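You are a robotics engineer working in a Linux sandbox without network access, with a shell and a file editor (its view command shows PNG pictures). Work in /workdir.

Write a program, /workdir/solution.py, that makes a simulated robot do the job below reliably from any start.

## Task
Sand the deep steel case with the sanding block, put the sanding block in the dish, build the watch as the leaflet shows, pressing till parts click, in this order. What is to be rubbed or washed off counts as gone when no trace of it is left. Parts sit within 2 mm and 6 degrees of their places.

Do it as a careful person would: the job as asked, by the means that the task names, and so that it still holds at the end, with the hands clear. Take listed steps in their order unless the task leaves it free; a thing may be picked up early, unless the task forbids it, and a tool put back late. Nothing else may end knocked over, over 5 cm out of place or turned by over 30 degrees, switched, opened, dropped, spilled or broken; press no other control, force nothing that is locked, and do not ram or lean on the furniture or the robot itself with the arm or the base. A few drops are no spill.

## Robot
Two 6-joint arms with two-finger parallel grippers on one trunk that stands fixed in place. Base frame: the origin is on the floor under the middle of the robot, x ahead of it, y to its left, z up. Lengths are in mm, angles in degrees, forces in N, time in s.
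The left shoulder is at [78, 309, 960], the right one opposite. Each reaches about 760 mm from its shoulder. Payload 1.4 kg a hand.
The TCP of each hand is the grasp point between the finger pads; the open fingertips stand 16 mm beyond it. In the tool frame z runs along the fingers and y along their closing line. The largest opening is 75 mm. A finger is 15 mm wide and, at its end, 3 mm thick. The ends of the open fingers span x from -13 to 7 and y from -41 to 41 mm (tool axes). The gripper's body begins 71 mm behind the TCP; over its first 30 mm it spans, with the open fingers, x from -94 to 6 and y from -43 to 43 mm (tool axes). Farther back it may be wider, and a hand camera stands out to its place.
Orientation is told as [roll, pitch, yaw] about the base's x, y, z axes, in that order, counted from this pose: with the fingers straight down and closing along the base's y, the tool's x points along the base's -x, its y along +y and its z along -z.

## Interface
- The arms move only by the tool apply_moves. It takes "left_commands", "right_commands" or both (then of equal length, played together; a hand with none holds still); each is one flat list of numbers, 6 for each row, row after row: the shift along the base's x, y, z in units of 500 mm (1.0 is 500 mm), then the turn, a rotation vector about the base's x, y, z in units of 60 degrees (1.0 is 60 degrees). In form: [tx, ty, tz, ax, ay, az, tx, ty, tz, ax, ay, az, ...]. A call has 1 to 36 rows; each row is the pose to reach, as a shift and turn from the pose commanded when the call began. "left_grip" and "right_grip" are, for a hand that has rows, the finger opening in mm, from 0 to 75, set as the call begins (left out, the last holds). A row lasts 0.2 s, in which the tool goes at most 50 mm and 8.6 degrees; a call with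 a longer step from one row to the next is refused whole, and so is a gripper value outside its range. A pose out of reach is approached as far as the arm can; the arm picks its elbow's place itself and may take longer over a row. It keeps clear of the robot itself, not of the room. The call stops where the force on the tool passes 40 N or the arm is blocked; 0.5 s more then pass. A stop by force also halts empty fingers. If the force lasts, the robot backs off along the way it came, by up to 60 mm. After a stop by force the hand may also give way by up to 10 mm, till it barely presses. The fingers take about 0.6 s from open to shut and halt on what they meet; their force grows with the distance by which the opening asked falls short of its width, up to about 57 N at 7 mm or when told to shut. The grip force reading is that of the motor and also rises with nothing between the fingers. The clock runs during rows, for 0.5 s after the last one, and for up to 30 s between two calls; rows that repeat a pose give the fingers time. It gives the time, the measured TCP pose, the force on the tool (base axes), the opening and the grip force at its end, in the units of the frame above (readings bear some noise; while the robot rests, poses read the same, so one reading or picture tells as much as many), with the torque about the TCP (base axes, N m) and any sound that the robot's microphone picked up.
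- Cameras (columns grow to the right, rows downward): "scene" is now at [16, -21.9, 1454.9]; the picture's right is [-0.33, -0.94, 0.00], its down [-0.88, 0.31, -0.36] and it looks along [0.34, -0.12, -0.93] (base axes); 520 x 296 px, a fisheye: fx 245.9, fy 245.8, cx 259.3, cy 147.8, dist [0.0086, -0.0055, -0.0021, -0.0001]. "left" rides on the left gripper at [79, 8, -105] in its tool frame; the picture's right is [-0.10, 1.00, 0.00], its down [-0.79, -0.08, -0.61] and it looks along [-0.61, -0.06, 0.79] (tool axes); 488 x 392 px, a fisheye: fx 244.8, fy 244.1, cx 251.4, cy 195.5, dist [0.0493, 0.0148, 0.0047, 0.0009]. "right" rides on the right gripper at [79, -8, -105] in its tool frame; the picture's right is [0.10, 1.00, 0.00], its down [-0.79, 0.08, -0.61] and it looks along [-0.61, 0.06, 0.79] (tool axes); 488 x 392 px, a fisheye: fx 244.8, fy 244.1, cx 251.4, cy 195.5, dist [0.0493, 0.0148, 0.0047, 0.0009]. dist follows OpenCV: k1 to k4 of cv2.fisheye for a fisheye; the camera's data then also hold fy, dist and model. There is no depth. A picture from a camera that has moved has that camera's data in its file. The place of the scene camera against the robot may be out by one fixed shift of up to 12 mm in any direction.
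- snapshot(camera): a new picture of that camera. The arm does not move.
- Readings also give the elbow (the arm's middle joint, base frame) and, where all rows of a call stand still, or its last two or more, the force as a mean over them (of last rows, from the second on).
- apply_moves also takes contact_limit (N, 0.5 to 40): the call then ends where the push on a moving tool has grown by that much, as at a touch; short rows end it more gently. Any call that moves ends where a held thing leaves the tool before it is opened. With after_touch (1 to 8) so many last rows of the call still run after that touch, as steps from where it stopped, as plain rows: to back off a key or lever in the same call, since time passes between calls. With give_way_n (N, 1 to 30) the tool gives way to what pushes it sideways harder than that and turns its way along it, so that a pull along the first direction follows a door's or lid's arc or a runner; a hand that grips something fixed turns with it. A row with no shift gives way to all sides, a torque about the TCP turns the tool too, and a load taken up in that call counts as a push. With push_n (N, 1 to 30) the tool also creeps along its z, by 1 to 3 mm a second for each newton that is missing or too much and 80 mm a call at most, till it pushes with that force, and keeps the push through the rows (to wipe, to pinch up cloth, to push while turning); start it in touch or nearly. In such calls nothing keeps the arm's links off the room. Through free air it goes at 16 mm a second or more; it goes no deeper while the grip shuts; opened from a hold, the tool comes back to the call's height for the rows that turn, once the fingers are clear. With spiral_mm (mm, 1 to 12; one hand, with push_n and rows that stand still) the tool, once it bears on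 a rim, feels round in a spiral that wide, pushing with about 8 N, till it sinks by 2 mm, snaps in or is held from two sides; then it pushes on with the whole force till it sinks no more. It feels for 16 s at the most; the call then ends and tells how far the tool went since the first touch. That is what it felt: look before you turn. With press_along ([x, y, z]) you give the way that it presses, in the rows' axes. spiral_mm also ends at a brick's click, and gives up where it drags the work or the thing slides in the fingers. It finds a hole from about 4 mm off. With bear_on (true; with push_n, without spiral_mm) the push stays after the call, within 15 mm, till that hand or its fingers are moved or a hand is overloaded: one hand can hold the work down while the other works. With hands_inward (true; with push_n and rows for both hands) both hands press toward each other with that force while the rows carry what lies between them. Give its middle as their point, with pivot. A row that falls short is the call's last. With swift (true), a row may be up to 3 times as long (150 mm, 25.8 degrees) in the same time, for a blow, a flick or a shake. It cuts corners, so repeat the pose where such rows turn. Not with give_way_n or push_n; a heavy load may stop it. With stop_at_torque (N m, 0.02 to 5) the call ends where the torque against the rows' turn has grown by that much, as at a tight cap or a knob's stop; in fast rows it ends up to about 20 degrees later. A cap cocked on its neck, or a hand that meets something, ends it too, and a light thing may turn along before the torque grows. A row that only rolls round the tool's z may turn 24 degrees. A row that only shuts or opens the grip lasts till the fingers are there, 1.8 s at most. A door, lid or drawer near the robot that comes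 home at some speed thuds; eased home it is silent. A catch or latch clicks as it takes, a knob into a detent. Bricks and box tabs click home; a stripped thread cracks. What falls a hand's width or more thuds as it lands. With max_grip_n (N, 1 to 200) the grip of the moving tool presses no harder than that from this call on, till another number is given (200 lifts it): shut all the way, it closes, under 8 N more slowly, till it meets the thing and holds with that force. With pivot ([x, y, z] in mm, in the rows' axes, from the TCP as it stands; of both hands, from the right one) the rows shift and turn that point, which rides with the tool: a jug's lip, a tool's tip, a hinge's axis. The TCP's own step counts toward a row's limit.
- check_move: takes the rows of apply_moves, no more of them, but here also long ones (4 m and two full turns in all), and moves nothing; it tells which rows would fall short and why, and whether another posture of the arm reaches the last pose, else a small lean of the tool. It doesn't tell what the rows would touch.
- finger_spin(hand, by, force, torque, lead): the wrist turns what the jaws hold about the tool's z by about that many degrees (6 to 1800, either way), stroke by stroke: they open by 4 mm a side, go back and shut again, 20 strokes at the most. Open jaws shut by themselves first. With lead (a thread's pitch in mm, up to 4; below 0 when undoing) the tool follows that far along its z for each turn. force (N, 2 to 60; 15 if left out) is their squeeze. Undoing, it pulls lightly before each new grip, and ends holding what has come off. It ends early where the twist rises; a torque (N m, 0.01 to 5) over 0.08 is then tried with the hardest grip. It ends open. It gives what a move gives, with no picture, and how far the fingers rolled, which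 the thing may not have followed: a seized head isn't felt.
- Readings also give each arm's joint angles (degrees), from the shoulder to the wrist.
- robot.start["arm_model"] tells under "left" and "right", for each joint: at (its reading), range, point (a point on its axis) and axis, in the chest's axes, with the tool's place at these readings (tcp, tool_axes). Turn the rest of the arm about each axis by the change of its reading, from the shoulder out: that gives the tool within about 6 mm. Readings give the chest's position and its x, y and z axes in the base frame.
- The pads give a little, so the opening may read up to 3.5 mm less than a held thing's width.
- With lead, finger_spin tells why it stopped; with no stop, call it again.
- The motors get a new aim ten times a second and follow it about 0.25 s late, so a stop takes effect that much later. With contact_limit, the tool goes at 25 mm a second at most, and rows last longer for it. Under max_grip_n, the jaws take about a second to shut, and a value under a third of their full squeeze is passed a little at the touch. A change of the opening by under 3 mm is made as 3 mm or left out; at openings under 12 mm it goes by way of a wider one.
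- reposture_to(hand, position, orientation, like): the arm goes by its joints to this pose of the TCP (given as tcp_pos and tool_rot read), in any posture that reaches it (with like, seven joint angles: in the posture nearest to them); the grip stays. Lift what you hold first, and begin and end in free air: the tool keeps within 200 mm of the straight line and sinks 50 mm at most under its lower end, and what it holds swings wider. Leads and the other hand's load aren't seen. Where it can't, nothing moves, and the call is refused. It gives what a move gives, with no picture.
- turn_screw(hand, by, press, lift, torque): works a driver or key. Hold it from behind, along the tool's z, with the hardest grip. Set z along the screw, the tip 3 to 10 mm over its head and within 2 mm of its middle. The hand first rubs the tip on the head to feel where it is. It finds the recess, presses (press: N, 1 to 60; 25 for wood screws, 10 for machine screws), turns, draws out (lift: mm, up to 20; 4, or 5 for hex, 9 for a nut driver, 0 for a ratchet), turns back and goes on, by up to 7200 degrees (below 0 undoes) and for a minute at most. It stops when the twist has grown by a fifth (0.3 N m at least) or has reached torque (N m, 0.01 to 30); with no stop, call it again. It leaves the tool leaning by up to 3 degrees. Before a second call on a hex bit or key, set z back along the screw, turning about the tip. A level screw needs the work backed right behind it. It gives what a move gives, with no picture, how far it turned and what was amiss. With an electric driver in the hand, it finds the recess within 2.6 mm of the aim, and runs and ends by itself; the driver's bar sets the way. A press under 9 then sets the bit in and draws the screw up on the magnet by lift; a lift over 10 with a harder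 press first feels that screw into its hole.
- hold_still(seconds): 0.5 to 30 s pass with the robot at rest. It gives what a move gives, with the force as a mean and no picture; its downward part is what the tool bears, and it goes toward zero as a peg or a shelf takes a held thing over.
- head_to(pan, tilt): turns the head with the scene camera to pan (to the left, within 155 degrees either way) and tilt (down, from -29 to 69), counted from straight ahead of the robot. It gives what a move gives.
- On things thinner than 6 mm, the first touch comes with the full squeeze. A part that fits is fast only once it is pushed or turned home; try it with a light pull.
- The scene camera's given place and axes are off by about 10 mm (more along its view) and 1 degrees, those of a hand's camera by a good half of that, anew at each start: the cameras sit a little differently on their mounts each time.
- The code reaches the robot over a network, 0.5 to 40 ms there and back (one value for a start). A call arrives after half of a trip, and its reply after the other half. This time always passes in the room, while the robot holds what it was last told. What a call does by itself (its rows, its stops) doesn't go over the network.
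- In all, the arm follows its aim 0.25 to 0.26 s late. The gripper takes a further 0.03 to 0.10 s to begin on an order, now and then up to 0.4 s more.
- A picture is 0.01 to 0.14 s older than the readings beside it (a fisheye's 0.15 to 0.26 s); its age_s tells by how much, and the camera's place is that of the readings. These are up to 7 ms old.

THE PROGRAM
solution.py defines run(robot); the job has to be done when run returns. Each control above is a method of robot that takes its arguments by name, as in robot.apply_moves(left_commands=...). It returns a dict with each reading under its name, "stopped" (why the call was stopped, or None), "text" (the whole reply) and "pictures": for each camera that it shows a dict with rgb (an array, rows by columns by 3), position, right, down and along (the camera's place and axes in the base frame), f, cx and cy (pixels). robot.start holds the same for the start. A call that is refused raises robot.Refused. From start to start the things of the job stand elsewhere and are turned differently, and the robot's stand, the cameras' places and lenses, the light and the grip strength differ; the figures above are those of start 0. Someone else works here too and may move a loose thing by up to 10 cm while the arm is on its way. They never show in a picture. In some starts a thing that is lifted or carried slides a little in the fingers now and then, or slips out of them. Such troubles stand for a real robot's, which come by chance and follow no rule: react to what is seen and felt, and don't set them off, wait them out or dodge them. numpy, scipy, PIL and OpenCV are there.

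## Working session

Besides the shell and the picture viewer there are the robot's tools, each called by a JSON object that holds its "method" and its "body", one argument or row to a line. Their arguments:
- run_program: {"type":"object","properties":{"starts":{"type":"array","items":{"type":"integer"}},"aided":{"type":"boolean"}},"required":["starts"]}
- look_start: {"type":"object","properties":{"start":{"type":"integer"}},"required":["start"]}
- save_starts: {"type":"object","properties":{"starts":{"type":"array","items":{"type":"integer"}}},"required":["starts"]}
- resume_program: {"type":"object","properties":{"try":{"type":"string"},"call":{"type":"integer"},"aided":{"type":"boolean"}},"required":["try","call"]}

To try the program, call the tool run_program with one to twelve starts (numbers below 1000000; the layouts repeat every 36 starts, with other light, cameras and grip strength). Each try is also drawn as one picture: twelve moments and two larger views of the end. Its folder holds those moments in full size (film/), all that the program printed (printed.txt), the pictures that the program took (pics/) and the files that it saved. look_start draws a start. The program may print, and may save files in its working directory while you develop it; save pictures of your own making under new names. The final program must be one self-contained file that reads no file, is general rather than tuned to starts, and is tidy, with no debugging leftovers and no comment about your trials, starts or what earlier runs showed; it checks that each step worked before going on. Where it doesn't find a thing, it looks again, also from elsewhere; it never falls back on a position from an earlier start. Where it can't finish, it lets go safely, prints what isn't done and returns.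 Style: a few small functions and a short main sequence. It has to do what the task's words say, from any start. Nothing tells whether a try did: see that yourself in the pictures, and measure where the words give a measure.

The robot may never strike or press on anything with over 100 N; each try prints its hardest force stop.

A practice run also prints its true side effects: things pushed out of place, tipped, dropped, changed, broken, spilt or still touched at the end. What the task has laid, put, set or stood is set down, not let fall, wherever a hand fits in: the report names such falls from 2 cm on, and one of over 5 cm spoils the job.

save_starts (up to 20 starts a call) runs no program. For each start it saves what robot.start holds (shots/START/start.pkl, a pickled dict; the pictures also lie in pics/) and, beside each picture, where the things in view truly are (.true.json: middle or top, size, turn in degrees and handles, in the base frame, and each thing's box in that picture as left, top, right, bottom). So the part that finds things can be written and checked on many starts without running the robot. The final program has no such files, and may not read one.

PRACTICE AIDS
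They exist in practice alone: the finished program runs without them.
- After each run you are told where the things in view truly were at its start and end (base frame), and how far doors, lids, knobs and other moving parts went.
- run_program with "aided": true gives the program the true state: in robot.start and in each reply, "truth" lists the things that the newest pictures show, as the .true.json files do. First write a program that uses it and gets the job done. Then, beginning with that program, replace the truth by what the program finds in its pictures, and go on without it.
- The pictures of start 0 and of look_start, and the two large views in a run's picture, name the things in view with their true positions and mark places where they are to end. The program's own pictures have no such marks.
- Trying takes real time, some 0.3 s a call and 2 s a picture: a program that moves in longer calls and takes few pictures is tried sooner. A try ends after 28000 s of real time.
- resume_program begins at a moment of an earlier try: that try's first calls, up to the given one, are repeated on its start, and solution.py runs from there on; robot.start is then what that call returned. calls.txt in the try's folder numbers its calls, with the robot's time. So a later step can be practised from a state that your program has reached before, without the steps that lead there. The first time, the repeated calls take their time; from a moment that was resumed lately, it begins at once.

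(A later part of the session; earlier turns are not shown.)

```bash
cd /workdir; cat src/25_things.py src/60_plan.py src/35_search.py
```

```text
CASE_FOOT = 21.7  # how high the holder bears the case
FLOOR, RIM = 2.8, 11.3  # heights in the case
DISH_FLOOR = 4
HALF_TURN, FULL_TURN = range(0, 180, 6), range(0, 360, 6)


def side_grips(height, places, offsets=(0,)):
    return [at(x, y, height, yaw) for x in places for y in offsets for yaw in (0, 180)]


def mirrored(half):
    return np.array([(x, -y) for x, y in half] + [(x, y) for x, y in half[::-1] if y], float)


def make_holder():
    """The holder has the case's middle as its origin; x points to the crown and y to twelve o'clock."""
    return Thing("holder", [
        Prism(rect(-31.7, 31.7, -144.9, 105.1), .6, 5.4, PLATE, LIGHT, PLATE, gap=4),
        Prism(rect(-24.9, 24.9, -22.9, 22.9), 6.8, 21.3, YELLOW, LIGHT, YELLOW),
        Prism(rect(-5.4, 5.4, -138.1, 98.2), 6.8, 21.6, YELLOW, LIGHT, YELLOW, gap=3.5),
        *(Prism(disc(2.6, x, y, 8), 21.4, 28.5) for x in (-17.5, 17.5) for y in (-16.5, 16.5))],
        looks=[("yellow", rect(-2, 2, -130, -35)), ("yellow", rect(-2, 2, 35, 90))], around=[rect(-45, 18, -150, 110)],
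        height=19, yaws=range(-45, 46, 3))


def make_shelf():
    """The robot's own plate, on which its arms stand."""
    shelf = Thing("shelf", [Prism(rect(-100, 170, -420, 420), 0, 130)])
    shelf.pose = at(z=TABLE)
    return shelf


def make_case():
    ring = disc(1, sides=12)
    wall = [Prism(np.array([18.4 * a, 20.8 * a, 20.8 * b, 18.4 * b]), 0, RIM) for a, b in zip(ring, np.roll(ring, -1, 0))]
    lugs = [rect(*sorted((10.9 * x, 13.6 * x)), *sorted((17 * y, 29.6 * y))) for x in (1, -1) for y in (1, -1)]
    return Thing("case", [Prism(disc(19, sides=12), 0, FLOOR), *wall, Prism(rect(21, 26.5, -2.5, 2.5), 2, 7),
                          *(Prism(lug, 1, 5.4) for lug in lugs)],
                 [prism_edges(disc(21.4), 2.4, 9.3, None, None, STEEL), *(flat_edges(lug, 5.4, LUG, 1.3) for lug in lugs)])


def make_trays():
    board = Thing("parts board", [Prism(rect(-67.6, 67.6, -60, 60), 0, 7.6, WOOD, LIGHT, gap=3),
                                  *(Prism(disc(14, x, y, 16), 7.6, 17) for x in (-35, 35) for y in (-28, 28))],
                  looks=[("wood", rect(-62, 62, -54, 54))], around=[rect(-76, 76, -69, 69)], height=7, yaws=HALF_TURN)
    rest = Thing("strap rest", [Prism(rect(-59.7, 59.7, -44.7, 44.7), 0, 8.5, WOOD, LIGHT, gap=3),
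                                *(Prism(rect(x - 3, x + 3, -38, 38), 8.5, 17) for x in (-34, 0, 34))],
                 looks=[("wood", rect(-54, 54, -39, 39))], around=[rect(-68, 68, -54, 54)], height=8, yaws=HALF_TURN)
    walls = [rect(-45, 45, y, y + 4) for y in (-40, 36)] + [rect(x, x + 4, -40, 40) for x in (-45, 41)]
    dish = Thing("dish", [Prism(rounded(44, 39, 17), 0, DISH_FLOOR), *(Prism(wall, DISH_FLOOR, 14) for wall in walls)],
                 [prism_edges(rounded(44.8, 39.4, 17), 0, 15.4, CHINA)],
                 [("white", rounded(39, 34, 14))], [rounded(56, 51, 24)], 13, HALF_TURN)
    return board, rest, dish


def make_block():
    ends = [moved(flat_edges(rect(-20.7, -.4, -11.7, 11.7), 21.1, WOOD), at(yaw=yaw) @ frame(turn([0, 90, 0])))
            for yaw in (0, 180)]
    return Part("sanding block", [Prism(rect(-21.05, 21.05, -12.2, 12.2), 0, 21.9, PLATE)],
                [flat_edges(rect(-17.2, 17.2, -6.7, 6.7), 22.1, YELLOW, 1.5), *ends],
                [("yellow", rect(-14, 14, -4, 4)), ("dark", rect(-20, 20, -11, 11))], [rect(-23, 23, -13, 13)],
                22, HALF_TURN, width=24.5, grips=side_grips(7.5, [0]), force=200)


def make_round_parts():
    def part(name, solids, marks, looks, height, width, grip, seat, drop):
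        return Part(name, solids, marks, *looks, height=height, levels=(0, 17), span=(7, 7, 0), width=width,
                    grips=[at(z=grip, yaw=yaw) for yaw in range(0, 360, 15)], seat=at(z=seat), drop=drop)

    hands = [line_edges(polar(3, angle), polar(length, angle), 6.8, LIGHT, 1) for length, angle in ((14, 30), (9.5, 145))]
    numerals = [line_edges(middle - (0, 1.9), middle + (0, 1.9), 6.35, LIGHT, 1.2)
                for middle in (polar(12.8, 90 - 30 * hour) for hour in (1, 3, 4, 5, 6, 7, 8, 9))]
    face = [("blue", disc(16, sides=16))], [disc(23.5, sides=16)]
    return (part("movement ring", [Prism(disc(18.7), 0, 4.1, WHITE, WHITE)],
                 [flat_edges(disc(14.35)[::-1], 4.1, WHITE)], [], 4, 36.5, .2, FLOOR, 10),
            part("dial", [Prism(disc(18.05), 5.2, 6.35, BLUE, BLUE), Prism(disc(13, sides=16), 0, 5.2)],
                 hands + numerals, face, 6, 36, 2, FLOOR, 8.2),
            part("glass", [Prism(disc(20.28), 1.4, 3.7, VEIL, None, VEIL)], [], [], 3, 39, .3, RIM, 3.5),
            part("bezel", [Prism(disc(22.7), 0, 6.3, EITHER)],
                 [flat_edges(disc(18.75)[::-1], 6.8, GOLD)], [], 6, 45.5, 1.5, RIM - .5, 5))


def make_straps():
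    """A strap has the end that goes between the lugs as its origin, and x along it."""
    def strap(name, half, seam, marks, places, side):
        length = half[-1][0]
        stitches = [line_edges((6, 8.8 * y), (seam[0], seam[1] * y), 3.8, LIGHT) for y in (1, -1)]
        looks = [("leather", rect(x - 12, x + 12, -4, 4)) for x in (length / 2, 16, length - 18)]
        around = [rect(-7, length + 7, -16, 16), rect(-12, -6, -6, 6), rect(length + 6, length + 12, -6, 6)]
        return Part(name, [Prism(mirrored(half), 0, 3.8, LEATHER, None, LEATHER, gap=2)], stitches + marks, looks, around, 3,
                    FULL_TURN, (0, 17), (12, 6, 6), width=20, grips=side_grips(1.5, places, (0, -2.3, 2.3)), force=9, sink=6,
                    seat=at(0, 24 * side, 0, 90 * side), drop=5.5, aside=7)

    buckle = [line_edges(start, end, 3.2, EITHER) for start, end in
              (((72, 11), (84, 11)), ((72, -11), (84, -11)), ((73, 0), (83, 0)), ((84.2, -11), (84.2, 11)))]
    tail = [(0, 10.75), (100.4, 10.25), (106.7, 7.9), (111.4, 5.1), (114, 0)]
    return (strap("buckle strap", [(0, 10.8), (72.2, 10.1)], (56, 8.3), buckle, range(6, 72, 8), 1),
            strap("tail strap", tail, (100, 8.15), [], range(10, 100, 12), -1))


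# ------------------------------------------------------------------ planning

LEANS = (-15, -6, 2, 8, 14, 20, 25, 30, 35, 39)
RELAY = 9  # what it costs to set a thing down and take it anew


def hand_points(width):
    """Points on the hand that meet the things on the table first, and some in its camera's sight."""
    hulls = hand_hulls(width)
    corners = [finger[:4] + share * (finger[4:] - finger[:4]) for finger in (hulls[0], hulls[2])
               for share in (0, .1, .2, .35, .55, .8)]
    middles = [(points[:2] + points[2:]) / 2 for points in corners]
    return np.vstack([*corners, *middles, *hulls[1:], [(75, 0, -80), (70, 0, -60), (62, 0, -40), (0, 62, -65), (0, -62, -65)]])


def pose_costs(arm, poses, width, heights):
    """What speaks against each of these tool poses; infinite where it is out of reach or meets something."""
    flat = poses.reshape(-1, 4, 4)
    costs = np.full(len(flat), np.inf)
    room = arm.chain.room(arm.joints(flat))
    wrist = (flat @ [40, 0, -170, 1])[:, :2]
    near = np.flatnonzero((room > 3) & (norm(wrist - arm.chain.points[0, :2] * [1, -1], axis=1) > 230))
    if len(near):
        room = np.minimum(room[near], 5 + arm.chain.room(arm.joints(at(z=CRUISE - TABLE) @ flat[near])))
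        points = (flat[near] @ np.c_[hand_points(width), np.ones(len(hand_points(width)))].T).transpose(0, 2, 1)
        known, unknown = heights
        hit, close, doubtful, tall = (
            (layer[cells(points)] + TABLE - points[..., 2]).max(1).clip(0) for layer in
            (known, cv2.dilate(known, np.ones((5, 5))), unknown, np.where(unknown > 26, unknown + 10, -99)))
        lean = -np.degrees(np.arcsin(flat[near, 2, 0]))
        cost = ((lean - 8) / 12) ** 2 + 5 * np.clip(1 - room / 18, 0, 1) ** 2 + .2 * close + .6 * hit + .1 * doubtful
        for pose in arm.shunned:
            cost += 5 * ((norm((flat[near] - pose)[:, :3, 3], axis=1) < 9) & (norm(turn_of(flat[near] @ inv(pose)), axis=1) < 10))
        costs[near] = np.where((room > 0) & (hit < 7) & (tall < 3), cost, np.inf)
    return costs.reshape(poses.shape[:-2])


def cheapest(bench, poses, width, extra=0.0, skip=None, arms=None):
    """The arm and the tool pose that serve best; an arm that is at work is liked better."""
    heights = bench.heights(skip)
    costs = np.array([pose_costs(arm, poses, width, heights) + extra + .7 * (arm is not bench.active)
                      for arm in arms or bench.arms])
    arm, index = np.unravel_index(costs.argmin(), costs.shape)
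    if costs.min() == np.inf:
        raise Trouble("no arm gets there")
    return (arms or bench.arms)[arm], index


def free_spots(bench, thing):
    """A few poses for each yaw where the thing has room on the bare table before the holder."""
    clear = CELL * cv2.distanceTransform(bench.bare & (bench.heights(thing)[0] == 0), cv2.DIST_L2, 5)
    middles = GRID[::10, ::10].reshape(-1, 2)
    middles = middles[(middles[:, 0] < bench.holder.pose[0, 3] - 50) & (abs(middles[:, 1]) < 260)]
    points, spots, arm = thing.edges[:, :2], [], bench.holding(thing)
    stilts = max(-carry(inv(arm.held), TIP)[2], 0) if arm else 0  # the fingers may reach below it
    for yaw in range(0, 360, 30):
        pose = at(0, 0, TABLE + stilts, yaw) @ at(*-thing.corners.mean(0)[:2])
        room = clear[cells(middles[:, None] + points @ pose[:2, :2].T + pose[:2, 3])].min(1)
        order = np.argsort(norm(middles - [340, 0], axis=1) - 6 * np.minimum(room, 25))
        spots += [at(*middles[k]) @ pose for k in order[room[order] > 14][:25:8]]
    return np.array(spots)


def route(bench, thing, places, extra=0.0, then=()):
    """The arm, its hold (the tool's pose on the thing) and the index of the place to go for.

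    Where no hold serves both ends, a free spot to change the hold at is given instead of the index.
    A hold that also serves for one place of each set in then is liked better.
    """
    def costs(arm, poses, holds):
        return pose_costs(arm, poses[:, None] @ holds, thing.width + 9, heights)

    def best(goals, toll):
        choices = [(np.inf, None, None, None)]
        for arm, (holds, first) in starts.items():
            total = first + costs(arm, goals, holds) + np.reshape(toll, (-1, 1))
            goal, hold = np.unravel_index(total.argmin(), total.shape)
            choices.append((total.min(), arm, holds[hold], goal))
        return min(choices, key=lambda choice: choice[0])

    heights = bench.heights(thing)
    every = np.array([grip @ fingertips(0, lean) for grip in thing.grips for lean in LEANS])
    starts = {arm: (inv(arm.held)[None], np.zeros(1)) for arm in bench.arms if arm.load is thing}
    for arm in [] if starts else bench.arms:
        first = costs(arm, thing.pose[None], every)[0] + .7 * (arm is not bench.active)
        first += np.repeat([norm((grip[:2, 3] - thing.centre[:2]) / (25, 3)) ** 2 for grip in thing.grips], len(LEANS))
        first += .5 * (norm(turn_of(inv(arm.pose) @ thing.pose @ every), axis=1) > 4)
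        first += sum(np.minimum(costs(arm, later, every).min(0) / len(then), RELAY) for later in then)
        if first.min() < np.inf:
            keep = np.argsort(first)[:min(90, np.isfinite(first).sum())]
            starts[arm] = every[keep], first[keep]
    cost, arm, hold, index = best(places, extra)
    spots = free_spots(bench, thing) if cost > RELAY + 3 else []
    if len(spots):
        onward = np.min([(costs(arm, spots, every) + (costs(arm, places, every) + np.reshape(extra, (-1, 1))).min(0)).min(1)
                         for arm in bench.arms], 0)
        relay = best(spots, onward + RELAY)
        if relay[0] < cost:
            return relay[1], relay[2], spots[relay[3]]
    if cost == np.inf:
        raise Trouble(f"no hold on the {thing.name} serves")
    return arm, hold, int(index)


# ------------------------------------------------------------------ searching

CELL = 2.0
GRID = np.stack(np.meshgrid(np.arange(100, 800, CELL), np.arange(-650, 550, CELL), indexing="ij"), -1)


def cells(points):
    """Indices of the map's cells under these points."""
    index = np.clip((points[..., :2] - GRID[0, 0]) / CELL + .5, 0, np.subtract(GRID.shape[:2], 1)).astype(int)
    return index[..., 0], index[..., 1]


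def level(z):
    return np.dstack([GRID, np.full(GRID.shape[:2], z)])


def agreement(thing, shares):
    """How well the shares of the materials along a thing's outlines agree with its looks."""
    return np.prod([share if wanted else (1 - .7 * share) ** 2 for (*_, wanted), share in zip(thing.looks, shares)], 0)


def by_colours(view, thing, pixels, clear):
    """Rows of x, y, yaw and how well the colours there agree with the thing's looks; pixels are those of the map."""
    maps = {material: np.where(clear, view.sample(pixels, view.materials[material]), .3) for material, *_ in thing.looks}
    material, points, _ = thing.looks[0]
    starts = GRID[maps[material] > .5]
    starts, found = starts[::len(starts) // 2500 + 1], []
    for yaw in thing.yaws:
        spin = turn([0, 0, yaw])[:2, :2].T
        origins = starts - points[0] @ spin
        shares = [maps[material][cells(origins[:, None] + spots @ spin)].mean(1) for material, spots, _ in thing.looks]
        found.append(np.c_[origins, np.full(len(origins), yaw), agreement(thing, shares)])
    return np.vstack(found)


def slopes(picture):
    """A map's gradients, as complex numbers."""
    picture = cv2.GaussianBlur(picture, (0, 0), .6)
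    return np.gradient(picture, axis=0) + 1j * np.gradient(picture, axis=1)


def circled(directions, radius, order):
    """How well a map of directions points to each cell from a circle round it; with order 2, to it or away."""
    offsets = CELL * (np.arange(-14, 15)[:, None] + 1j * np.arange(-14, 15))
    band = np.exp(-(abs(offsets) - radius) ** 2 / 4)
    return fftconvolve(directions, band / band.sum() * np.exp(-1j * order * np.angle(offsets)), "same").real


def by_roundness(view, thing, pixels, clear):
    """The same for a round part that shines or is clear: how well the edges there follow its outline."""
    picture = view.sample(pixels)
    slope = slopes(picture - .85 * picture.mean(2, keepdims=True))
    scores = circled(clear * (slope ** 2).sum(2) / ((abs(slope) ** 2).sum(2) + 1.5), thing.width / 2, 2)
    return np.dstack([GRID, 0 * scores, scores])[scores > .3]


def glass_on_table(view):
    """On the bare table the glass shows only by a faint step to green, which runs all round its rim."""
    points = level(TABLE + 2.5)
    pixels = view.project(points)
    table = view.sample(pixels, cv2.erode(cv2.blur(view.materials["table"], (5, 5)), np.ones((3, 3)))) > .5
    slope = slopes(view.sample(pixels, cv2.GaussianBlur(np.log(view.rgb + 8) @ np.float32([-25, 100, -75]), (0, 0), 1)))
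    scores = circled(table * (view.sharpness(points) > .15) * slope / np.sqrt(abs(slope) ** 2 + .04), 20.5, 1).clip(0)
    near = norm(GRID - GRID.reshape(-1, 2)[scores.argmax()], axis=2) < 5
    return Fit(scores.max() ** 2, at(*np.average(GRID[near], 0, scores[near] ** 6 + 1e-9), TABLE))


def likely_poses(view, thing, z):
    """A few poses at this height where the view looks most like the thing."""
    points, best = level(z + thing.height), []
    found = (by_colours if thing.looks else by_roundness)(view, thing, view.project(points), view.sharpness(points) > .15)
    while len(best) < 6 and found[:, 3].max(initial=0) > .12:
        x, y, yaw, score = found[found[:, 3].argmax()]
        best.append(Fit(score * min(view.sharpness(np.array([[x, y, z]]))[0], 1) ** .3, at(x, y, z, yaw)))
        found = found[(norm(found[:, :2] - [x, y], axis=1) > 12) | (abs(wrap(found[:, 2] - yaw)) > 40)]
    return best


def height_map(things):
    """How high these things stand over the table."""
    heights = np.zeros(GRID.shape[:2], np.float32)
    solids = [carry(thing.pose, solid.corners) for thing in things for solid in thing.solids]
    for corners in sorted(solids, key=lambda corners: corners[:, 2].mean()):
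        outline = np.round((corners[:, 1::-1] - GRID[0, 0, ::-1]) / CELL * 16).astype(np.int32)
        cv2.fillConvexPoly(heights, cv2.convexHull(outline), max(corners[1::2, 2].mean() - TABLE, 1), shift=4)
    return heights


def resting(thing, pose, heights):
    """The pose in which the thing rests on these heights, under or over its given one."""
    middle = thing.edges[:, :2].mean(0)
    sole = np.vstack([(thing.edges[:, :2] - middle) * share for share in (.5, .95)])
    centre = levelled(pose @ at(*middle), TABLE)
    under = heights[cells(carry(centre, np.c_[sole, 0 * sole[:, 0]]))]
    rise_x, rise_y, z = linprog([0, 0, 1], -np.c_[sole, np.ones(len(sole))], -under, bounds=[(-.6, .6)] * 2 + [(0, None)]).x
    return centre @ frame(turn(np.degrees(np.arctan([rise_y, -rise_x, 0]))), z * UP) @ at(*-middle)


def likeness(view, thing, pose):
    """How well the colours at this pose agree with the thing's looks; what is hidden counts half in its favour."""
    shares = []
    for material, points, wanted in thing.looks:
        pixels = view.project(carry(pose, np.c_[points, np.full(len(points), thing.height)]))
        seen = view.sample(pixels[None], view.materials[material])[0, view.shows(pixels)].clip(0, 1)
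        shares.append((seen.sum() + (.7 if wanted else .1)) / (len(seen) + 1))
    return np.sqrt(agreement(thing, shares))


def turned_to_twelve(view, pose):
    """The dial's pose with y toward twelve o'clock, from its hands at ten past ten and its ring of numerals."""
    def brightness(marks):
        radius, angle, z = np.transpose(marks)
        angles = np.radians(yaws[:, None] + angle)
        pixels = view.project(carry(pose, np.dstack([radius * np.cos(angles), radius * np.sin(angles), z + 0 * angles])))
        shown = view.shows(pixels)
        return (view.sample(pixels)[..., 0] * shown).sum(1) / np.maximum(shown.sum(1), 1)

    yaws = np.arange(0, 360, .5)
    hands = brightness([(radius, angle, 6.8) for radius in range(3, 10) for angle in (30, 145)])
    numerals = brightness([(radius, angle, 6.35) for radius in (11.7, 12.7, 13.7) for angle in range(0, 360, 30)])
    return pose @ at(yaw=yaws[np.argmax(gaussian_filter1d(hands + 3 * numerals, 4, mode="wrap"))])


def turned_to_lugs(view, case, pose):
    """The case's pose turned to where its lugs show best; this needs a view along them."""
    def contrast(yaw):
        outside, inside = (view.sample(view.project(carry(pose @ at(yaw=yaw), lugs[:, :3] + side * lugs[:, 12:15]))[None])[0]
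                           for side in (.6, -.6))
        change = ((inside - outside) * LUG).sum(1)
        return (change / np.sqrt(abs(change) + 4)).sum()

    lugs = view.visible_edges(case, pose, ())[0]
    lugs = lugs[norm(lugs[:, :2], axis=1) > 23] * np.r_[np.ones(14), 0, np.ones(3)]
    if len(lugs) < 10:
        return pose
    yaws = np.arange(-12, 12.1, .5)
    return pose @ at(yaw=yaws[np.argmax(gaussian_filter1d([contrast(yaw) for yaw in yaws], 2))])
```

```bash
cd /workdir; cat src/10_geometry.py src/20_shapes.py src/30_view.py; cat dev/harness.py; cat dev/nosand.py; cat ev
```

```text
"""Sands the watch case, puts the sanding block in the dish and builds the watch."""
from contextlib import suppress
from functools import cached_property
from typing import NamedTuple

import cv2
import numpy as np
from numpy.linalg import inv, norm
from scipy.ndimage import gaussian_filter, gaussian_filter1d
from scipy.optimize import linprog
from scipy.signal import fftconvolve
from scipy.spatial.transform import Rotation

# ------------------------------------------------------------------ frames (4x4; mm and degrees)

UP = np.array([0.0, 0.0, 1.0])
FINGERS_DOWN = np.diag([-1.0, 1.0, -1.0])
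TABLE = 740.0  # the level that each arm's readings are tied to when it looks at the holder


class Trouble(Exception):
    """A step did not work this time."""


class Defeat(Exception):
    """A step can't be done."""


def frame(rot=np.eye(3), pos=(0, 0, 0)):
    pose = np.eye(4)
    pose[:3, :3], pose[:3, 3] = rot, pos
    return pose


def turn(vector):
    return Rotation.from_rotvec(vector, degrees=True).as_matrix()


def turn_of(pose):
    return Rotation.from_matrix(pose[..., :3, :3]).as_rotvec(degrees=True)


def at(x=0.0, y=0.0, z=0.0, yaw=0.0):
    return frame(turn([0, 0, yaw]), (x, y, z))


def turns(place, step=30):
    return np.array([place @ at(yaw=yaw) for yaw in range(0, 360, step)])


def yaw_of(pose):
    """Taken from the y axis, so that a tool's yaw does not depend on its lean."""
    return np.degrees(np.arctan2(-pose[..., 0, 1], pose[..., 1, 1]))


def tilt_of(pose):
    return np.degrees(np.arccos(np.clip(pose[2, 2], -1, 1)))


def levelled(pose, z=None):
    return at(pose[0, 3], pose[1, 3], pose[2, 3] if z is None else z, yaw_of(pose))


def carry(pose, points):
    return np.asarray(points, float) @ pose[:3, :3].T + pose[:3, 3]


def wrap(angle):
    return (angle + 180) % 360 - 180


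def apart(a, b):
    """Distance of two frames, seen from above."""
    return norm(a[:2, 3] - b[:2, 3])


def unmoved(a, b):
    return apart(a, b) + 20 * norm(a[:2, 0] - b[:2, 0]) < 7


def between(start, end, share):
    return frame(turn(share * turn_of(end @ inv(start))) @ start[:3, :3],
                 start[:3, 3] + share * (end[:3, 3] - start[:3, 3]))


def polar(radius, angle):
    return radius * np.array([np.cos(np.radians(angle)), np.sin(np.radians(angle))])


def rect(x0, x1, y0, y1):
    return np.array([[x0, y0], [x1, y0], [x1, y1], [x0, y1]], float)


def rounded(half_x, half_y, radius, steps=5):
    angles = np.radians([90 * (corner + share) for corner in range(4) for share in np.linspace(0, 1, steps)])
    centres = np.repeat([[1, 1], [-1, 1], [-1, -1], [1, -1]], steps, 0) * [half_x - radius, half_y - radius]
    return centres + radius * np.c_[np.cos(angles), np.sin(angles)]


def disc(radius, x=0.0, y=0.0, sides=48):
    angles = np.arange(sides) * 2 * np.pi / sides
    return [x, y] + radius / np.cos(np.pi / sides) * np.c_[np.cos(angles), np.sin(angles)]


# ------------------------------------------------------------------ shapes

# How the colour changes from outside an edge to inside it
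YELLOW, WOOD, BLUE, WHITE = (.5, .5, -1), (.7, 0, -.7), (-.8, 0, .4), (0, .2, .6)
LIGHT, DARK, PLATE, LEATHER = (.33, .33, .33), (-.33, -.33, -.33), (0, 0, -1), (.7, -1, -.1)
STEEL, LUG, CHINA, GOLD, EITHER = (-.5, -.5, 1), (-.3, -.3, 1), (.7, .2, -.3), (.6, .4, -.2), (0, 0, 0)
VEIL = (130, 135, 130)  # not a change, but the colour that the glass draws its background to


def prism_edges(outline, foot, top, rim=None, crease=None, base=None, gap=2.5):
    """Samples of a prism's top outline, of its top edges seen from the front and of its foot.

    Each row holds a point, its tangent, two normals (the edge shows where just one of them faces
    the camera), the way out and the colour change.
    """
    rows = []
    for start, end in zip(outline, np.roll(outline, -1, 0)):
        along = np.r_[(end - start) / norm(end - start), 0]
        out = np.cross(along, UP)
        count = max(1, round(norm(end - start) / gap))
        for share in (np.arange(count) + .5) / count:
            point = start + share * (end - start)
            kinds = ((top, UP, out, out + UP, rim), (top, UP, -out, out, crease), (foot, out, -UP, out - UP, base))
            rows += [[*point, z, *along, *one, *other, *way, *colour]
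                     for z, one, other, way, colour in kinds if colour]
    return np.reshape(rows, (-1, 18))


def flat_edges(outline, z, colour, gap=2.5):
    """Samples of an outline that is drawn on a level face."""
    return prism_edges(outline, z, z, colour, colour, gap=gap)


def line_edges(start, end, z, colour, half_width=.7):
    """Samples of both sides of a thin line on a level face."""
    side = np.subtract(end, start)[::-1] * [1, -1] * half_width / norm(np.subtract(end, start))
    return flat_edges(np.array([start + side, end + side, end - side, start - side]), z, colour, 2)


def moved(edges, pose):
    return np.c_[carry(pose, edges[:, :3]), edges[:, 3:15] @ np.kron(np.eye(4), pose[:3, :3].T), edges[:, 15:]]


class Prism:
    """A convex solid, given by its outline (counterclockwise) and heights, and the edges it shows."""

    def __init__(self, outline, foot, top, *colours, **options):
        self.edges = prism_edges(outline, foot, top, *colours, **options)
        self.corners = np.array([[*point, z] for point in outline for z in (foot, top)])
        out = (np.roll(outline, -1, 0) - outline) @ [[0, -1], [1, 0]]
        out /= norm(out, axis=1)[:, None]
        self.normals = np.vstack([UP, -UP, np.c_[out, np.zeros(len(out))]])
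        self.offsets = np.r_[top, -foot, (out * outline).sum(1)]

    def hides(self, points, eye, grow):
        """Which points have this solid between them and the eye."""
        height = points @ self.normals.T - self.offsets - grow
        rate = (eye - points) @ self.normals.T
        cross = -height / np.where(abs(rate) < 1e-9, 1e-9, rate)
        enter = np.where(rate < 0, cross, 0).max(1, initial=0)
        return enter < np.where(rate >= 0, cross, 1).min(1, initial=1)


def spots(outline, gap=5):
    """Points along an outline."""
    return prism_edges(outline, 0, 0, EITHER, gap=gap)[:, :2]


class Thing:
    """A rigid thing. Its frame lies in its foot; pose is None until it is found.

    It is searched at these yaws by its looks, which are (material, outline) pairs at the given height,
    and by the outlines around it, which are free of the first of those materials. A guess of its pose
    may be off by span (mm, mm, degrees).
    """

    def __init__(self, name, solids, marks=(), looks=(), around=(), height=0.0, yaws=(0,), levels=(0,), span=(7, 7, 6)):
        self.name, self.solids = name, solids
        self.edges = np.vstack([solid.edges for solid in solids] + list(marks))
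        self.corners = np.reshape([corner for solid in solids for corner in solid.corners], (-1, 3))
        self.looks = [(material, spots(outline), True) for material, outline in looks]
        self.looks += [(looks[0][0], spots(outline), False) for outline in around]
        self.height, self.yaws, self.levels, self.span = height, yaws, levels, span
        self.centre = (self.corners.min(0, initial=99) + self.corners.max(0, initial=-99)) / 2
        self.pose = None

    @property
    def middle(self):
        return carry(self.pose, self.centre)

    def covers(self, points):
        """Which points lie in its bounding box or just over it."""
        return (abs(carry(inv(self.pose), points) - self.centre) < np.ptp(self.corners, axis=0) / 2 + (0, 0, 8)).all(1)


class Part(Thing):
    """A thing to be gripped, with this width and force, at one of its grips (frames for the fingertips).

    The fingers may sink so far below a grip. A part of the watch has a seat on the case. It is let go
    by drop above that, and comes down from so far aside (along its x) as it needs to clear the bezel.
    """

    def __init__(self, *shape, width, grips, force=15, sink=0.0, seat=None, drop=0.0, aside=0.0, **search):
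        super().__init__(*shape, **search)
        self.width, self.grips, self.force, self.sink = width, grips, force, sink
        self.seat, self.drop, self.aside = seat, drop, aside

# ------------------------------------------------------------------ pictures

TABLE_COLOUR = np.array([130.0, 152.0, 182.0])  # pictures are balanced so that the table looks like this
# Each material's log(red / green), log(blue / green) and log(green), and how much these vary
MATERIALS = {"table": ((-.13, .16, 5.0), (.04, .05, .35)), "yellow": ((.02, -.7, 5.3), (.08, .2, .4)),
             "dark": ((-.03, .05, 4.4), (.04, .07, .3)), "wood": ((.14, -.19, 4.85), (.045, .055, .6)),
             "leather": ((.165, -.03, 4.3), (.05, .045, .35)), "white": ((-.03, .03, 5.45), (.04, .05, .2)),
             "blue": ((-.3, .45, 4.4), (.11, .13, .35)), "grey": ((.02, -.07, 5.0), (.04, .05, .15))}


def colour_balance(view):
    """The gain that gives the table, the bluest of the large things in view, its colour."""
    colours = view.picture["rgb"][view.hidden == 0] + 1.0
    colours = colours[colours.sum(1) > 200]
    blueness = (colours[:, 2] - colours[:, 0]) / colours.sum(1)
    return TABLE_COLOUR / np.median(colours[blueness > np.percentile(blueness, 85)], 0)


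def camera_pose(picture):
    left, _, right = np.linalg.svd(np.array([picture["right"], picture["down"], picture["along"]]).T)
    return frame(left @ right, picture["position"])


class Fit(NamedTuple):
    quality: float  # the share of the thing's edges that show at this pose
    pose: np.ndarray
    certainty: np.ndarray = None  # the inverse of the pose's covariance


def best_of(fits):
    return max(fits, key=lambda fit: fit.quality, default=Fit(0.0, None))


class View:
    """A fisheye picture with the camera's pose in the room."""

    def __init__(self, picture, pose, balance=1.0, angles=None):
        self.picture, self.pose, self.balance, self.angles = picture, pose, balance, angles
        self.things = []  # those that were seen in it
        self.hidden = (cv2.blur(picture["rgb"].max(2), (5, 5)) < 4).astype(np.uint8)
        self.hidden = cv2.dilate(self.hidden, np.ones((9, 9)))

    @cached_property
    def rgb(self):
        return (self.picture["rgb"] * self.balance).astype(np.float32)

    @cached_property
    def materials(self):
        """For each material, how likely each pixel is of it."""
        red, green, blue = np.log(cv2.GaussianBlur(self.rgb, (0, 0), .6) + 8).transpose(2, 0, 1)
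        colour = np.dstack([red - green, blue - green, green])
        likeness = np.array([(1 + (((colour - mean) / spread) ** 2).sum(2) / 4) ** -3
                             for mean, spread in MATERIALS.values()], np.float32)
        return dict(zip(MATERIALS, likeness / (likeness.sum(0) + .004)))

    def project(self, points):
        lens, local = self.picture, carry(inv(self.pose), points)
        radius = np.hypot(local[..., 0], local[..., 1]) + 1e-12
        angle = np.arctan2(radius, local[..., 2])
        scale = angle * np.polyval([*lens["dist"][::-1], 1], angle ** 2) / radius
        return local[..., :2] * scale[..., None] * [lens["f"], lens["fy"]] + [lens["cx"], lens["cy"]]

    def hide(self, corners):
        hull = cv2.convexHull(np.round(self.project(corners)).astype(np.int32))
        cv2.fillConvexPoly(self.hidden, hull, 1)
        cv2.polylines(self.hidden, [hull], True, 1, 4)

    def shows(self, pixels):
        column, row = np.moveaxis(np.round(pixels).astype(int), -1, 0)
        rows, columns = self.hidden.shape
        inside = (column > 3) & (column < columns - 4) & (row > 3) & (row < rows - 4)
        return inside & (self.hidden[row * inside, column * inside] == 0)

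    def sharpness(self, points):
        """How many pixels a square millimetre of a level face covers there."""
        sight = self.pose[:3, 3] - points
        return self.shows(self.project(points)) * self.picture["f"] ** 2 * sight[..., 2] / norm(sight, axis=-1) ** 3

    def sample(self, pixels, image=None):
        return cv2.remap(self.rgb if image is None else image, pixels.astype(np.float32), None, cv2.INTER_CUBIC,
                         borderMode=cv2.BORDER_REPLICATE)

    def visible_edges(self, thing, pose, others):
        """The thing's edge samples that the camera can see, and how many it could see at best."""
        eye = carry(inv(pose), self.pose[:3, 3])
        sight = thing.edges[:, :3] - eye
        edges = thing.edges[(thing.edges[:, 6:9] * sight).sum(1) * (thing.edges[:, 9:12] * sight).sum(1) < 0]
        for solid in thing.solids:
            edges = edges[~solid.hides(edges[:, :3], eye, -.4)]
        possible = len(edges)
        edges = edges[self.shows(self.project(carry(pose, edges[:, :3])))]
        for other in others:
            back = inv(other.pose)
            for solid in other.solids:
                edges = edges[~solid.hides(carry(back @ pose, edges[:, :3]), carry(back, self.pose[:3, 3]), -.3)]
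        return edges, possible

    def contrasts(self, edges, pose, reach):
        """Each edge sample's pixel and normal, and how strongly the edge shows at steps along that normal."""
        points = carry(pose, edges[:, :3])
        pixels = self.project(points)
        along, out = (self.project(points + .1 * edges[:, k:k + 3] @ pose[:3, :3].T) - pixels for k in (3, 12))
        along /= norm(along, axis=1)[:, None] + 1e-12
        normal = along[:, ::-1] * [1, -1]
        normal *= np.sign((out * normal).sum(1))[:, None]
        steps = np.arange(-reach - 2.5, reach + 2.6, .5)
        line = pixels[:, None] + steps[:, None] * normal[:, None]
        profile = np.mean([self.sample(line + side * along[:, None]) for side in (-1.3, 0, 1.3)], 0)
        colour, blur = edges[:, None, 15:], 1.0
        if colour.max() > 2:
            hue, light = colour - colour.mean(2, keepdims=True), profile.mean(2, keepdims=True)
            hue = hue - profile + light
            colour, blur = 2 * hue / (norm(hue, axis=2, keepdims=True) + 10) + np.interp(light, [55, 100], [.8, 0]), 2.0
        change = -2 * gaussian_filter1d(profile, blur, axis=1, order=1, mode="nearest")
        return pixels, normal, steps, np.where(colour.any(2), (change * colour).sum(2), norm(change, axis=2) / 1.7)

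    def trace(self, edges, pose, reach):
        """Looks for each edge sample within so many pixels: gives its place, normal and strength."""
        pixels, normal, steps, score = self.contrasts(edges, pose, reach)
        peaks = np.maximum(score, 0) * (score >= np.roll(score, 1, 1)) * (score > np.roll(score, -1, 1))
        best = 4 + np.argmax((np.sqrt(peaks) * np.exp(-.5 * (steps / reach) ** 2))[:, 4:-4], 1)
        rows = np.arange(len(best))
        before, peak, after = (score[rows, best + k] for k in (-1, 0, 1))
        fine = np.clip(.5 * (before - after) / np.minimum(before - 2 * peak + after, -1e-6), -1, 1)
        return pixels + (steps[best] + .5 * fine)[:, None] * normal, normal, peaks[rows, best]

    def vote(self, thing, guess, others):
        """Shifts and turns a guess in its own plane to where most edges show."""
        edges, _ = self.visible_edges(thing, guess, others)
        if len(edges) < 6:
            return guess
        pixels, normal, steps, score = self.contrasts(edges, guess, 2 * thing.span[0] + 2)
        centred = guess @ at(*thing.centre)
        rates = [((self.project(carry(centred @ at(*unit), edges[:, :3] - thing.centre)) - pixels) * normal).sum(1)
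                 for unit in np.eye(4)[[0, 1, 3]]]
        moves = np.stack(np.meshgrid(*(np.arange(-most, most + .1, .5) for most in thing.span)), -1).reshape(-1, 3)
        index = np.clip(2 * (moves @ rates - steps[0]) + .5, 0, len(steps) - 1).astype(int)
        support = np.tanh(score.clip(0) / 8)[np.arange(len(edges)), index].sum(1)
        x, y, yaw = moves[np.argmax(support * (1 - .06 * ((moves / np.maximum(thing.span, 1)) ** 2).sum(1)))]
        return centred @ at(x, y, 0, yaw) @ at(*-thing.centre)

    def fit(self, thing, guess, spread, reaches=(5, 3, 2, 2), others=()):
        """Fits the thing's edges; spread is the doubt of the guess (shifts, then turns, in its axes)."""
        state, doubt = np.zeros(6), np.array(spread, float) ** -2

        def pose(values):
            return guess @ frame(turn(values[3:]), values[:3])

        def misses(values):
            return ((self.project(carry(pose(values), edges[:, :3])) - pixels) * normal).sum(1)

        for reach in reaches:
            edges, possible = self.visible_edges(thing, pose(state), others)
            if len(edges) < 6:
                return Fit(0.0, guess, np.diag(doubt))
            pixels, normal, strength = self.trace(edges, pose(state), reach)
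            for _ in range(4):
                miss = misses(state)
                slope = np.array([misses(state + 1e-3 * unit) - miss for unit in np.eye(6)]) * 1e3
                weight = np.clip(strength / 8, 0, 1) ** 2 / (1 + (4 * miss / reach) ** 2) ** 2 * 4 / reach ** 2
                certainty = slope * weight @ slope.T + np.diag(doubt)
                state -= np.linalg.solve(certainty, slope @ (weight * miss) + doubt * state)
        found = (abs(misses(state)) < .8) & (strength > 3)
        return Fit(found.sum() / max(len(found), .35 * possible), pose(state), certainty)


# ================================================================== DEV HARNESS
import resource, pickle, builtins, functools, time, traceback
np.set_printoptions(linewidth=220, suppress=True, formatter={'float': lambda x: f'{x:g}'})
_out = open('log.txt', 'w'); LOG = []; TRUTH = {}; CLOCK = [0]; DEPTH = [0]; BENCH = []; SPY = []; QUIET = [True]; CALLS = [0]
def r1(x): return np.round(x, 1)
def r2(x): return np.round(x, 2)
def say(*a): builtins.print(f'{CLOCK[0]:6.1f}', ' ' * DEPTH[0], *a, file=_out, flush=True)
def print(*a): say('PRINT', *a); builtins.print(*a)
def P(T):
    h = BENCH[0].holder.pose if BENCH else None; p = T[:3, 3] - (0 if T[2, 3] < 300 else (0, 0, TABLE) if h is None else h[:3, 3])
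    return f'({p[0]:.1f} {p[1]:.1f} {p[2]:.1f} y{yaw_of(T):.1f} t{min(tilt_of(T),180-tilt_of(T)):.1f})'
def show(x):
    if isinstance(x, Thing): return x.name
    if isinstance(x, Arm): return x.side
    if isinstance(x, View): return f'#{getattr(x,"index","?")}'
    if isinstance(x, np.ndarray): return P(x) if x.shape == (4, 4) else str(r2(x)) if x.size < 8 else '.'
    if isinstance(x, (list, tuple)): return '[' + ' '.join(map(show, x)) + ']' if len(x) < 5 else '.'
    if isinstance(x, (float, np.floating)): return f'{x:.2f}'
    return str(x) if isinstance(x, (int, str, bool, np.bool_, type(None))) else '.'
def traced(f, name, quiet=False):
    @functools.wraps(f)
    def g(*a, **k):
        if not quiet: say('>', name, *[show(x) for x in a if show(x) != '.'], f'@{CALLS[0]}')
        DEPTH[0] += 1
        try: r = f(*a, **k)
        except Exception as e: DEPTH[0] -= 1; say('!', name, repr(e)); raise
        DEPTH[0] -= 1
        if quiet: say('=', name, *[show(x) for x in a if show(x) != '.'], '->', show(r))
        elif r is not None: say('<', name, show(r))
        return r
    return g
NAMES = {'holder': 'deep steel case', 'case': 'deep steel case', 'parts board': 'watch parts board', 'dial': 'dial movement', 'glass': 'domed watch glass', 'bezel': 'fluted bezel'}
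MID = {'glass': 2.6, 'movement ring': 2.25, 'dial': 3.6, 'bezel': 3.5, 'sanding block': 11, 'dish': 7.2, 'parts board': 9.5, 'strap rest': 8.5}
def true_text(name, pose=None):
    t = SPY[0].seen.get(NAMES.get(name, name))
    if not t or 'centre' not in t: return ''
    if pose is None or not HOLDER or BENCH[0].holder.pose is None: return f"T[{t['centre'][0]:.0f} {t['centre'][1]:.0f} {t['foot_top_z'][0]-740:.0f}..{t['foot_top_z'][1]-740:.0f} yaw {t.get('yaw')} tilt {t.get('tilt')}]"
    mid = carry(pose, {'tail strap': (56.7, 0, 1.8), 'buckle strap': (42.7, 0, 2), 'case': (2.2, 0, 5.9)}.get(name, (0, 0, MID.get(name, 0))))
    rel = np.array(t['centre']) - HOLDER[0]; err = mid - BENCH[0].holder.pose[:3, 3] - rel
    dy = wrap(yaw_of(pose) - t.get('yaw', 0) - {'dial': 90, 'case': 90, 'buckle strap': 180}.get(name, 0))
    if name not in ('dial', 'tail strap', 'buckle strap'): dy = (dy + 90) % 180 - 90
    ytxt = '' if name in ('glass', 'bezel', 'movement ring') else f' {dy:.1f}d'
    return f"T[{rel[0]:.0f} {rel[1]:.0f} {t['foot_top_z'][0]-740:.0f}..{t['foot_top_z'][1]-740:.0f} y{t.get('yaw'):.0f} t{t.get('tilt'):.0f}] E[{err[0]:.1f} {err[1]:.1f} {err[2]:.1f}{ytxt}]"
HOLDER = []
class Spy:
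    def __init__(s, robot): s.robot = robot; s.start = robot.start; s.Refused = robot.Refused; s.truth(robot.start); SPY.append(s)
    def truth(s, d):
        s.seen = {t['name']: t for t in d.get('truth') or [] if 'centre' in t or 'top' in t}; TRUTH.update(s.seen)
        c = s.seen.get('deep steel case')
        if c and not HOLDER: HOLDER.append(np.array([round((c['centre'][0] - 22) / 50) * 50 + 19.8, round(c['centre'][1] / 50) * 50, 740]))
    def snapshot(s, **k):
        d = s.robot.snapshot(**k); s.truth(d); CALLS[0] += 1; return d
    def reposture_to(s, **k):
        CALLS[0] += 1; t = CLOCK[0]
        try: d = s.robot.reposture_to(**k)
        except s.Refused as e: say('   TEXT regain refused', e); raise
        CLOCK[0] = d['clock']; say('   regain', r1(np.subtract(d[k['hand'] + '_tcp_pos'], k['position'])), r1(d['clock'] - t)); return d
    def hold_still(s, **k):
        d = s.robot.hold_still(**k); CLOCK[0] = d['clock']; CALLS[0] += 1
        if 'heard' in d['text']: say('   TEXT', [l for l in d['text'].split('\n') if 'heard' in l])
        return d
    def apply_moves(s, **k):
        if CLOCK[0] > CLOCK_LIMIT: raise RuntimeError('clock limit')
        d = s.robot.apply_moves(**k); CLOCK[0] = d['clock']; s.last = d; CALLS[0] += 1
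        extra = [l for l in d['text'].split('\n') if not l.startswith(('left_', 'right_', 'chest', 'head', 'clock', 'left joints', 'right joints', 'stops so far')) and 'joints allow' not in l]
        side = 'left' if 'left_commands' in k else 'right'
        if extra: say('   TEXT', extra, d[side + '_wrist_force'], 'width', d[side + '_grip_width'])
        return d
_look = Arm.look
def look(s, *a, **k):
    v = _look(s, *a, **k); v.index = len(LOG); st = [f.name for f in traceback.extract_stack()]
    v.entry = dict(pic=v.picture, side=s.side, read=s.read, errors=s.errors, angles=s.angles, mount=s.mount, width=s.width, balance=s.balance, aim=s.aim,
        truth=dict(s.robot.seen), clock=CLOCK[0], tag='/'.join(n for n in st[-14:] if n in TAGS), load=s.load and s.load.name, held=s.held, fits=[], pose=v.pose,
        things={t.name: t.pose for t in BENCH[0].things})
    LOG.append(v.entry); return v
Arm.look = look
_fit = View.fit
def fit(s, thing, guess, *a, **k):
    r = _fit(s, thing, guess, *a, **k); q, pose, _ = r
    if hasattr(s, 'entry'):
        s.entry['fits'].append((thing.name, guess, pose, q, s.pose)); d = inv(guess) @ pose; s.last_fit = (q, d)
    return r
View.fit = fit
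_init = Bench.__init__
def init(s, robot): BENCH.append(s); _init(s, robot)
Bench.__init__ = init
def dtext(d): return f'{r1(d[:3,3])}{r1(turn_of(d))}'
_blook = Bench.look
def blook(s, arm):
    e0 = arm.pose; h0 = arm.held; v = _blook(s, arm); F = v.entry['fits']; h = [f for f in F if f[0] == 'holder']
    v.entry.update(pose=v.pose, balance=v.balance)
    if arm.load: F = [f for f in F if f[0] == arm.load.name]
    txt = f'look #{v.index} {arm.side} {P(arm.pose @ at(z=16))} holder {max([f[3] for f in h], default=0):.2f} shift {r1(arm.pose[:3,3]-e0[:3,3])}'
    if arm.load: txt += f' | load q {F[-1][3]:.2f} d {dtext(inv(h0) @ arm.held)} at {P(arm.load.pose)} {true_text(arm.load.name, arm.load.pose)}'
    say(txt); return v
Bench.look = blook
_bfit = Bench.fit; SCORES = []
def bfit(s, view, thing, guess, *a):
    r = _bfit(s, view, thing, guess, *a); r[1] is None or SCORES.append((r[0], view.last_fit[0] if hasattr(view, 'last_fit') else 0, r[1], view.index)); return r
Bench.fit = bfit
_detect = Bench.detect
def detect(s, views, thing, anywhere=True):
    del SCORES[:]; old = thing.pose; r = _detect(s, views, thing, anywhere); S = sorted(SCORES, key=lambda f: -f[0])
    if S and not anywhere and not any(n in [f.name for f in traceback.extract_stack()] for n in ('take', 'land', 'lay_on_case')) : pass
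    elif S and not anywhere and norm(thing.middle - BENCH[0].active.pose[:3, 3]) > 60: pass
    elif S:
        nxt = [f[0] for f in S if apart(f[2], S[0][2]) > 10][:1]
        say(f'  detect {thing.name} {"any" if anywhere else ""} {"ok" if r else "NO"} #{S[0][3]} {S[0][0]:.2f} q {S[0][1]:.2f} next {r2(nxt)} {P(S[0][2])}', true_text(thing.name, S[0][2]))
    else: say(f'  detect {thing.name} nothing')
    return r
Bench.detect = detect
_wc = watch_case
def watch_case(b, *a):
    v = _wc(b, *a); say('  case', P(b.case.pose), true_text('case', b.case.pose)); return v
_arrive = Arm.arrive
def arrive(s, pose, *a):
    _arrive(s, pose, *a); say('  arrive', r1((s.pose @ at(z=16))[:3, 3] - (pose @ at(z=16))[:3, 3]), 'F', SPY[0].last[s.side + '_wrist_force'])
Arm.arrive = arrive
_route = route
def route(bench, thing, *a):
    t = time.process_time(); arm, hold, goal = _route(bench, thing, *a)
    say(f'route {thing.name} {arm.side} tool {P(thing.pose @ hold)} lean {-np.degrees(np.arcsin(hold[2,0])):.0f} goal {show(goal)} cpu {time.process_time()-t:.1f}'); return arm, hold, goal
TAGS = 'survey search look_at hover take land let_go set_aside fetch press rust_left rub sand_quarter sand clear_dish put_block_away drop_in click_in pinch sweep spin_dial fit_dial fit_cover straighten fit_strap finish'.split()
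for _n in TAGS:
    if _n in globals() and _n not in ('look_at', 'hover', 'fetch'): globals()[_n] = traced(globals()[_n], _n)
TAGS += ['settle', 'lay_on_case']
_rl = rust_left
def rust_left(*a):
    m = _rl(*a); b = BENCH[0]; arm = b.holding(b.block); say('RUST', r1(m), 'tip', arm and r1(carry(inv(arm.held), TIP))); return m
_grip = Arm.grip
def grip(s, w, *a, **k):
    p = s.read; _grip(s, w, *a, **k); say('  grip', r1(w), '->', s.width, 'drift', r1((s.read - p)[:3, 3]))
Arm.grip = grip
_play = Arm.play
def play(s, aims, *a, **k):
    r = _play(s, aims, *a, **k)
    L = traceback.sys._getframe(1).f_locals
    if traceback.sys._getframe(1).f_code.co_name == 'rub' and 'side' in L and aims[0] is not L.get('_') and a[0] != 20:
        rel = inv(L['spot']) @ s.pose @ s.held
        say('stroke', r1(rel[:3, 3]), r1(turn_of(rel))[:2], r1(L['across']), r1(L['drags'][L['side']]), 'end', L['side'], SPY[0].last[s.side + '_wrist_force'])
    return r
Arm.play = play
def tr(tag):
    S = SPY[0].seen; out = []
    for n in ('deep steel case', 'dial movement', 'domed watch glass', 'fluted bezel', 'buckle strap', 'tail strap'):
        t = S.get(n)
        if t and HOLDER and norm((t['centre'] - HOLDER[0])[:2]) < (100 if 'strap' in n else 30):
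            c = np.subtract(t['centre'], HOLDER[0]); z = np.subtract(t['foot_top_z'], 740)
            out.append(f"{n.split()[0 if 'strap' in n or 'dial' in n else -1]} {c[0]:.0f},{c[1]:.0f} y{t['yaw']:.0f} t{t['tilt']:.0f} z{z[0]:.0f}..{z[1]:.0f}")
    say('TR', tag, ' | '.join(out))
_press = press
def press(b, part, *a):
    tr('before'); _press(b, part, *a); b.active.look(); tr(f'after clicks {b.clicks}')
STATES = []; STEP = [0]; _persist = persist
def state_of(b):
    return dict(call=CALLS[0], step=STEP[0], clock=CLOCK[0], holder=HOLDER[:], start=b.start0, bare=np.packbits(b.bare), active=b.active and b.active.side,
        loose=[t.name for t in b.parts], things={t.name: {k: v for k, v in vars(t).items() if k in ('pose', 'fitted')} for t in b.things},
        arms=[{k: (v and v.name if k == 'load' else list(v) if isinstance(v, list) else v) for k, v in vars(a).items() if k not in ('robot', 'chain')} for a in b.arms])
def persist(step, *a, **k):
    if [f.name for f in traceback.extract_stack()].count('persist') > 1 or traceback.extract_stack()[-2].name != 'run': return _persist(step, *a, **k)
    STEP[0] += 1
    if RESUME and STEP[0] < RESUME['step']: return
    if STEP[0] > LAST_STEP: return
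    STATES.append(state_of(BENCH[0])); say(f'STEP {STEP[0]} @{CALLS[0]}')
    return _persist(step, *a, **k)
RESUME = None; LAST_STEP = 99; CLOCK_LIMIT = 2600
_init2 = Bench.__init__
def init2(s, robot):
    if not RESUME:
        s.start0 = {k: v for k, v in robot.start.items() if k in ('arm_model', 'chest position')}; return _init2(s, robot)
    R = RESUME; robot.start = {**robot.start, **R['start'], 'pictures': {'left': 0, 'right': 0}}; s.start0 = R['start']
    f, n = Arm.find_mount, Arm.note; Arm.find_mount = lambda a, p: None; Arm.note = lambda a, r: setattr(a, 'read', None)
    _init2(s, robot); Arm.find_mount, Arm.note = f, n
    T = {t.name: t for t in s.things}; HOLDER[:] = R['holder']; CALLS[0] = R['call']; CLOCK[0] = R['clock']
    for n, d in R['things'].items(): vars(T[n]).update(d)
    for a, d in zip(s.arms, R['arms']): vars(a).update({'clicks': 0, 'lags': [], 'adrift': True, **d}); a.load = a.load and T[a.load]
    s.parts = [T[n] for n in R['loose']]; s.bare = np.unpackbits(R['bare'])[:s.bare.size].reshape(s.bare.shape); s.active = next((a for a in s.arms if a.side == R['active']), None)
Bench.__init__ = init2
_run = run
def run(robot):
    t = time.process_time()
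    try: _run(Spy(robot))
    except Exception: say(traceback.format_exc()); builtins.print('CRASH', traceback.format_exc().splitlines()[-1])
    finally:
        say('END cpu', time.process_time() - t)
        say('MAXRSS MB', resource.getrusage(resource.RUSAGE_SELF).ru_maxrss // 1024)
        pickle.dump(LOG, open('log.pkl', 'wb')); pickle.dump(STATES, open('states.pkl', 'wb'))

def sand(bench): pass
#!/bin/bash
# ev RUN START... : events
r=$1; shift
for s in "$@"; do echo "== $s"; grep "${P:-TR\|TEXT\|PRINT\|STEP}" $(printf "runs/%03d_start%d/log.txt" $((10#$r)) $s) | sed 's/  */ /g; s/\.0 / /g; s/\.0,/,/g' | cut -c1-${W:-170}; done
```

```bash
cd /workdir; grep -n "regain\|STEP\|grip .* drift" runs/052_start307/log.txt | sed 's/  */ /g' | cut -c1-90 | head -50; ls runs/052_start291; cat dev/q1.py | head -30
```

```text
1: 0.0 STEP 1 @0
21: 86.5 STEP 2 @30
23: 86.5 STEP 3 @30
25: 86.5 STEP 4 @30
39: 139.4 grip 0 -> 24.5 drift [-0.8 -0.1 -0.2]
48: 162.1 grip 33.5 -> 33.4 drift [-0.8 -0.4 -0.5]
51: 171.5 STEP 5 @68
70: 218.0 grip 0 -> 36.2 drift [-0.5 -0.2 -0.8]
81: 243.4 grip 45.5 -> 45.1 drift [0.9 -2.2 0.7]
102: 321.2 grip 0 -> 36.0 drift [1.2 -0.9 1.1]
115: 360.4 grip 45.5 -> 45.1 drift [-0.9 -0.5 -0.6]
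119: 375.6 STEP 6 @199
142: 427.9 grip 0 -> 35.8 drift [-1.9 -0.2 -1.2]
156: 466.5 grip 45 -> 44.9 drift [-1 0.9 -0.9]
272: 956.2 STEP 7 @497
292:1008.4 grip 0 -> 38.6 drift [-0.3 1.4 0.3]
301:1033.2 grip 48 -> 47.5 drift [-0.5 -2.4 0.9]
317:1087.7 grip 0 -> 38.9 drift [0.5 -0.9 0.4]
327:1117.2 grip 48 -> 47.8 drift [-2.7 -1.9 -3.6]
339:1140.8 STEP 8 @607
351:1154.6 grip 0 -> 45.8 drift [-2.5 -4.3 -3.7]
361:1179.1 grip 54.5 -> 54.7 drift [-3.2 -3.2 -5.6]
373:1207.2 STEP 9 @658
387:1232.9 grip 0 -> 19.9 drift [-1.1 -1.3 -0.9]
401:1279.7 grip 29 -> 29.3 drift [-2.1 -3 -3.5]
414:1331.2 regain [-0.4 0 -1.4] 0.8
423:1354.6 STEP 10 @751
426:1370.1 regain [0.2 -0.1 -0.1] 0.7
440:1410.2 grip 0 -> 19.9 drift [3.6 -0.5 -1.2]
449:1431.2 grip 29 -> 28.8 drift [-0.6 -2.3 -1.1]
461:1456.8 STEP 11 @803
465:1464.4 STEP 12 @806
467:1464.4 STEP 13 @806
calls.txt
film
film.png
log.pkl
log.txt
pics
printed.txt
solution.py
states.pkl
import re,glob,sys,numpy as np
np.set_printoptions(precision=1,suppress=True,linewidth=200)
for f in sorted(glob.glob(f'runs/{int(sys.argv[1]):03d}_start*/log.txt')):
    out=[];ctx='';side=''
    for l in open(f):
        m=re.search(r'> (take|let_go|pinch|sweep)',l)
        if m: ctx=m[1]
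        m=re.search(r'look #\d+ (\w+) ',l)
        if m: side=m[1][0]
        m=re.search(r'arrive (\[.*?\]) F (\[.*\])',l)
        if m: F=eval(m[2])
        m=re.search(r'grip ([\d.]+) -> [\d.]+ drift \[(.*)\]',l)
        if m and ctx=='let_go': out.append(f"{side}[{m[2]}]")
    print(f[14:17],' '.join(out))
```

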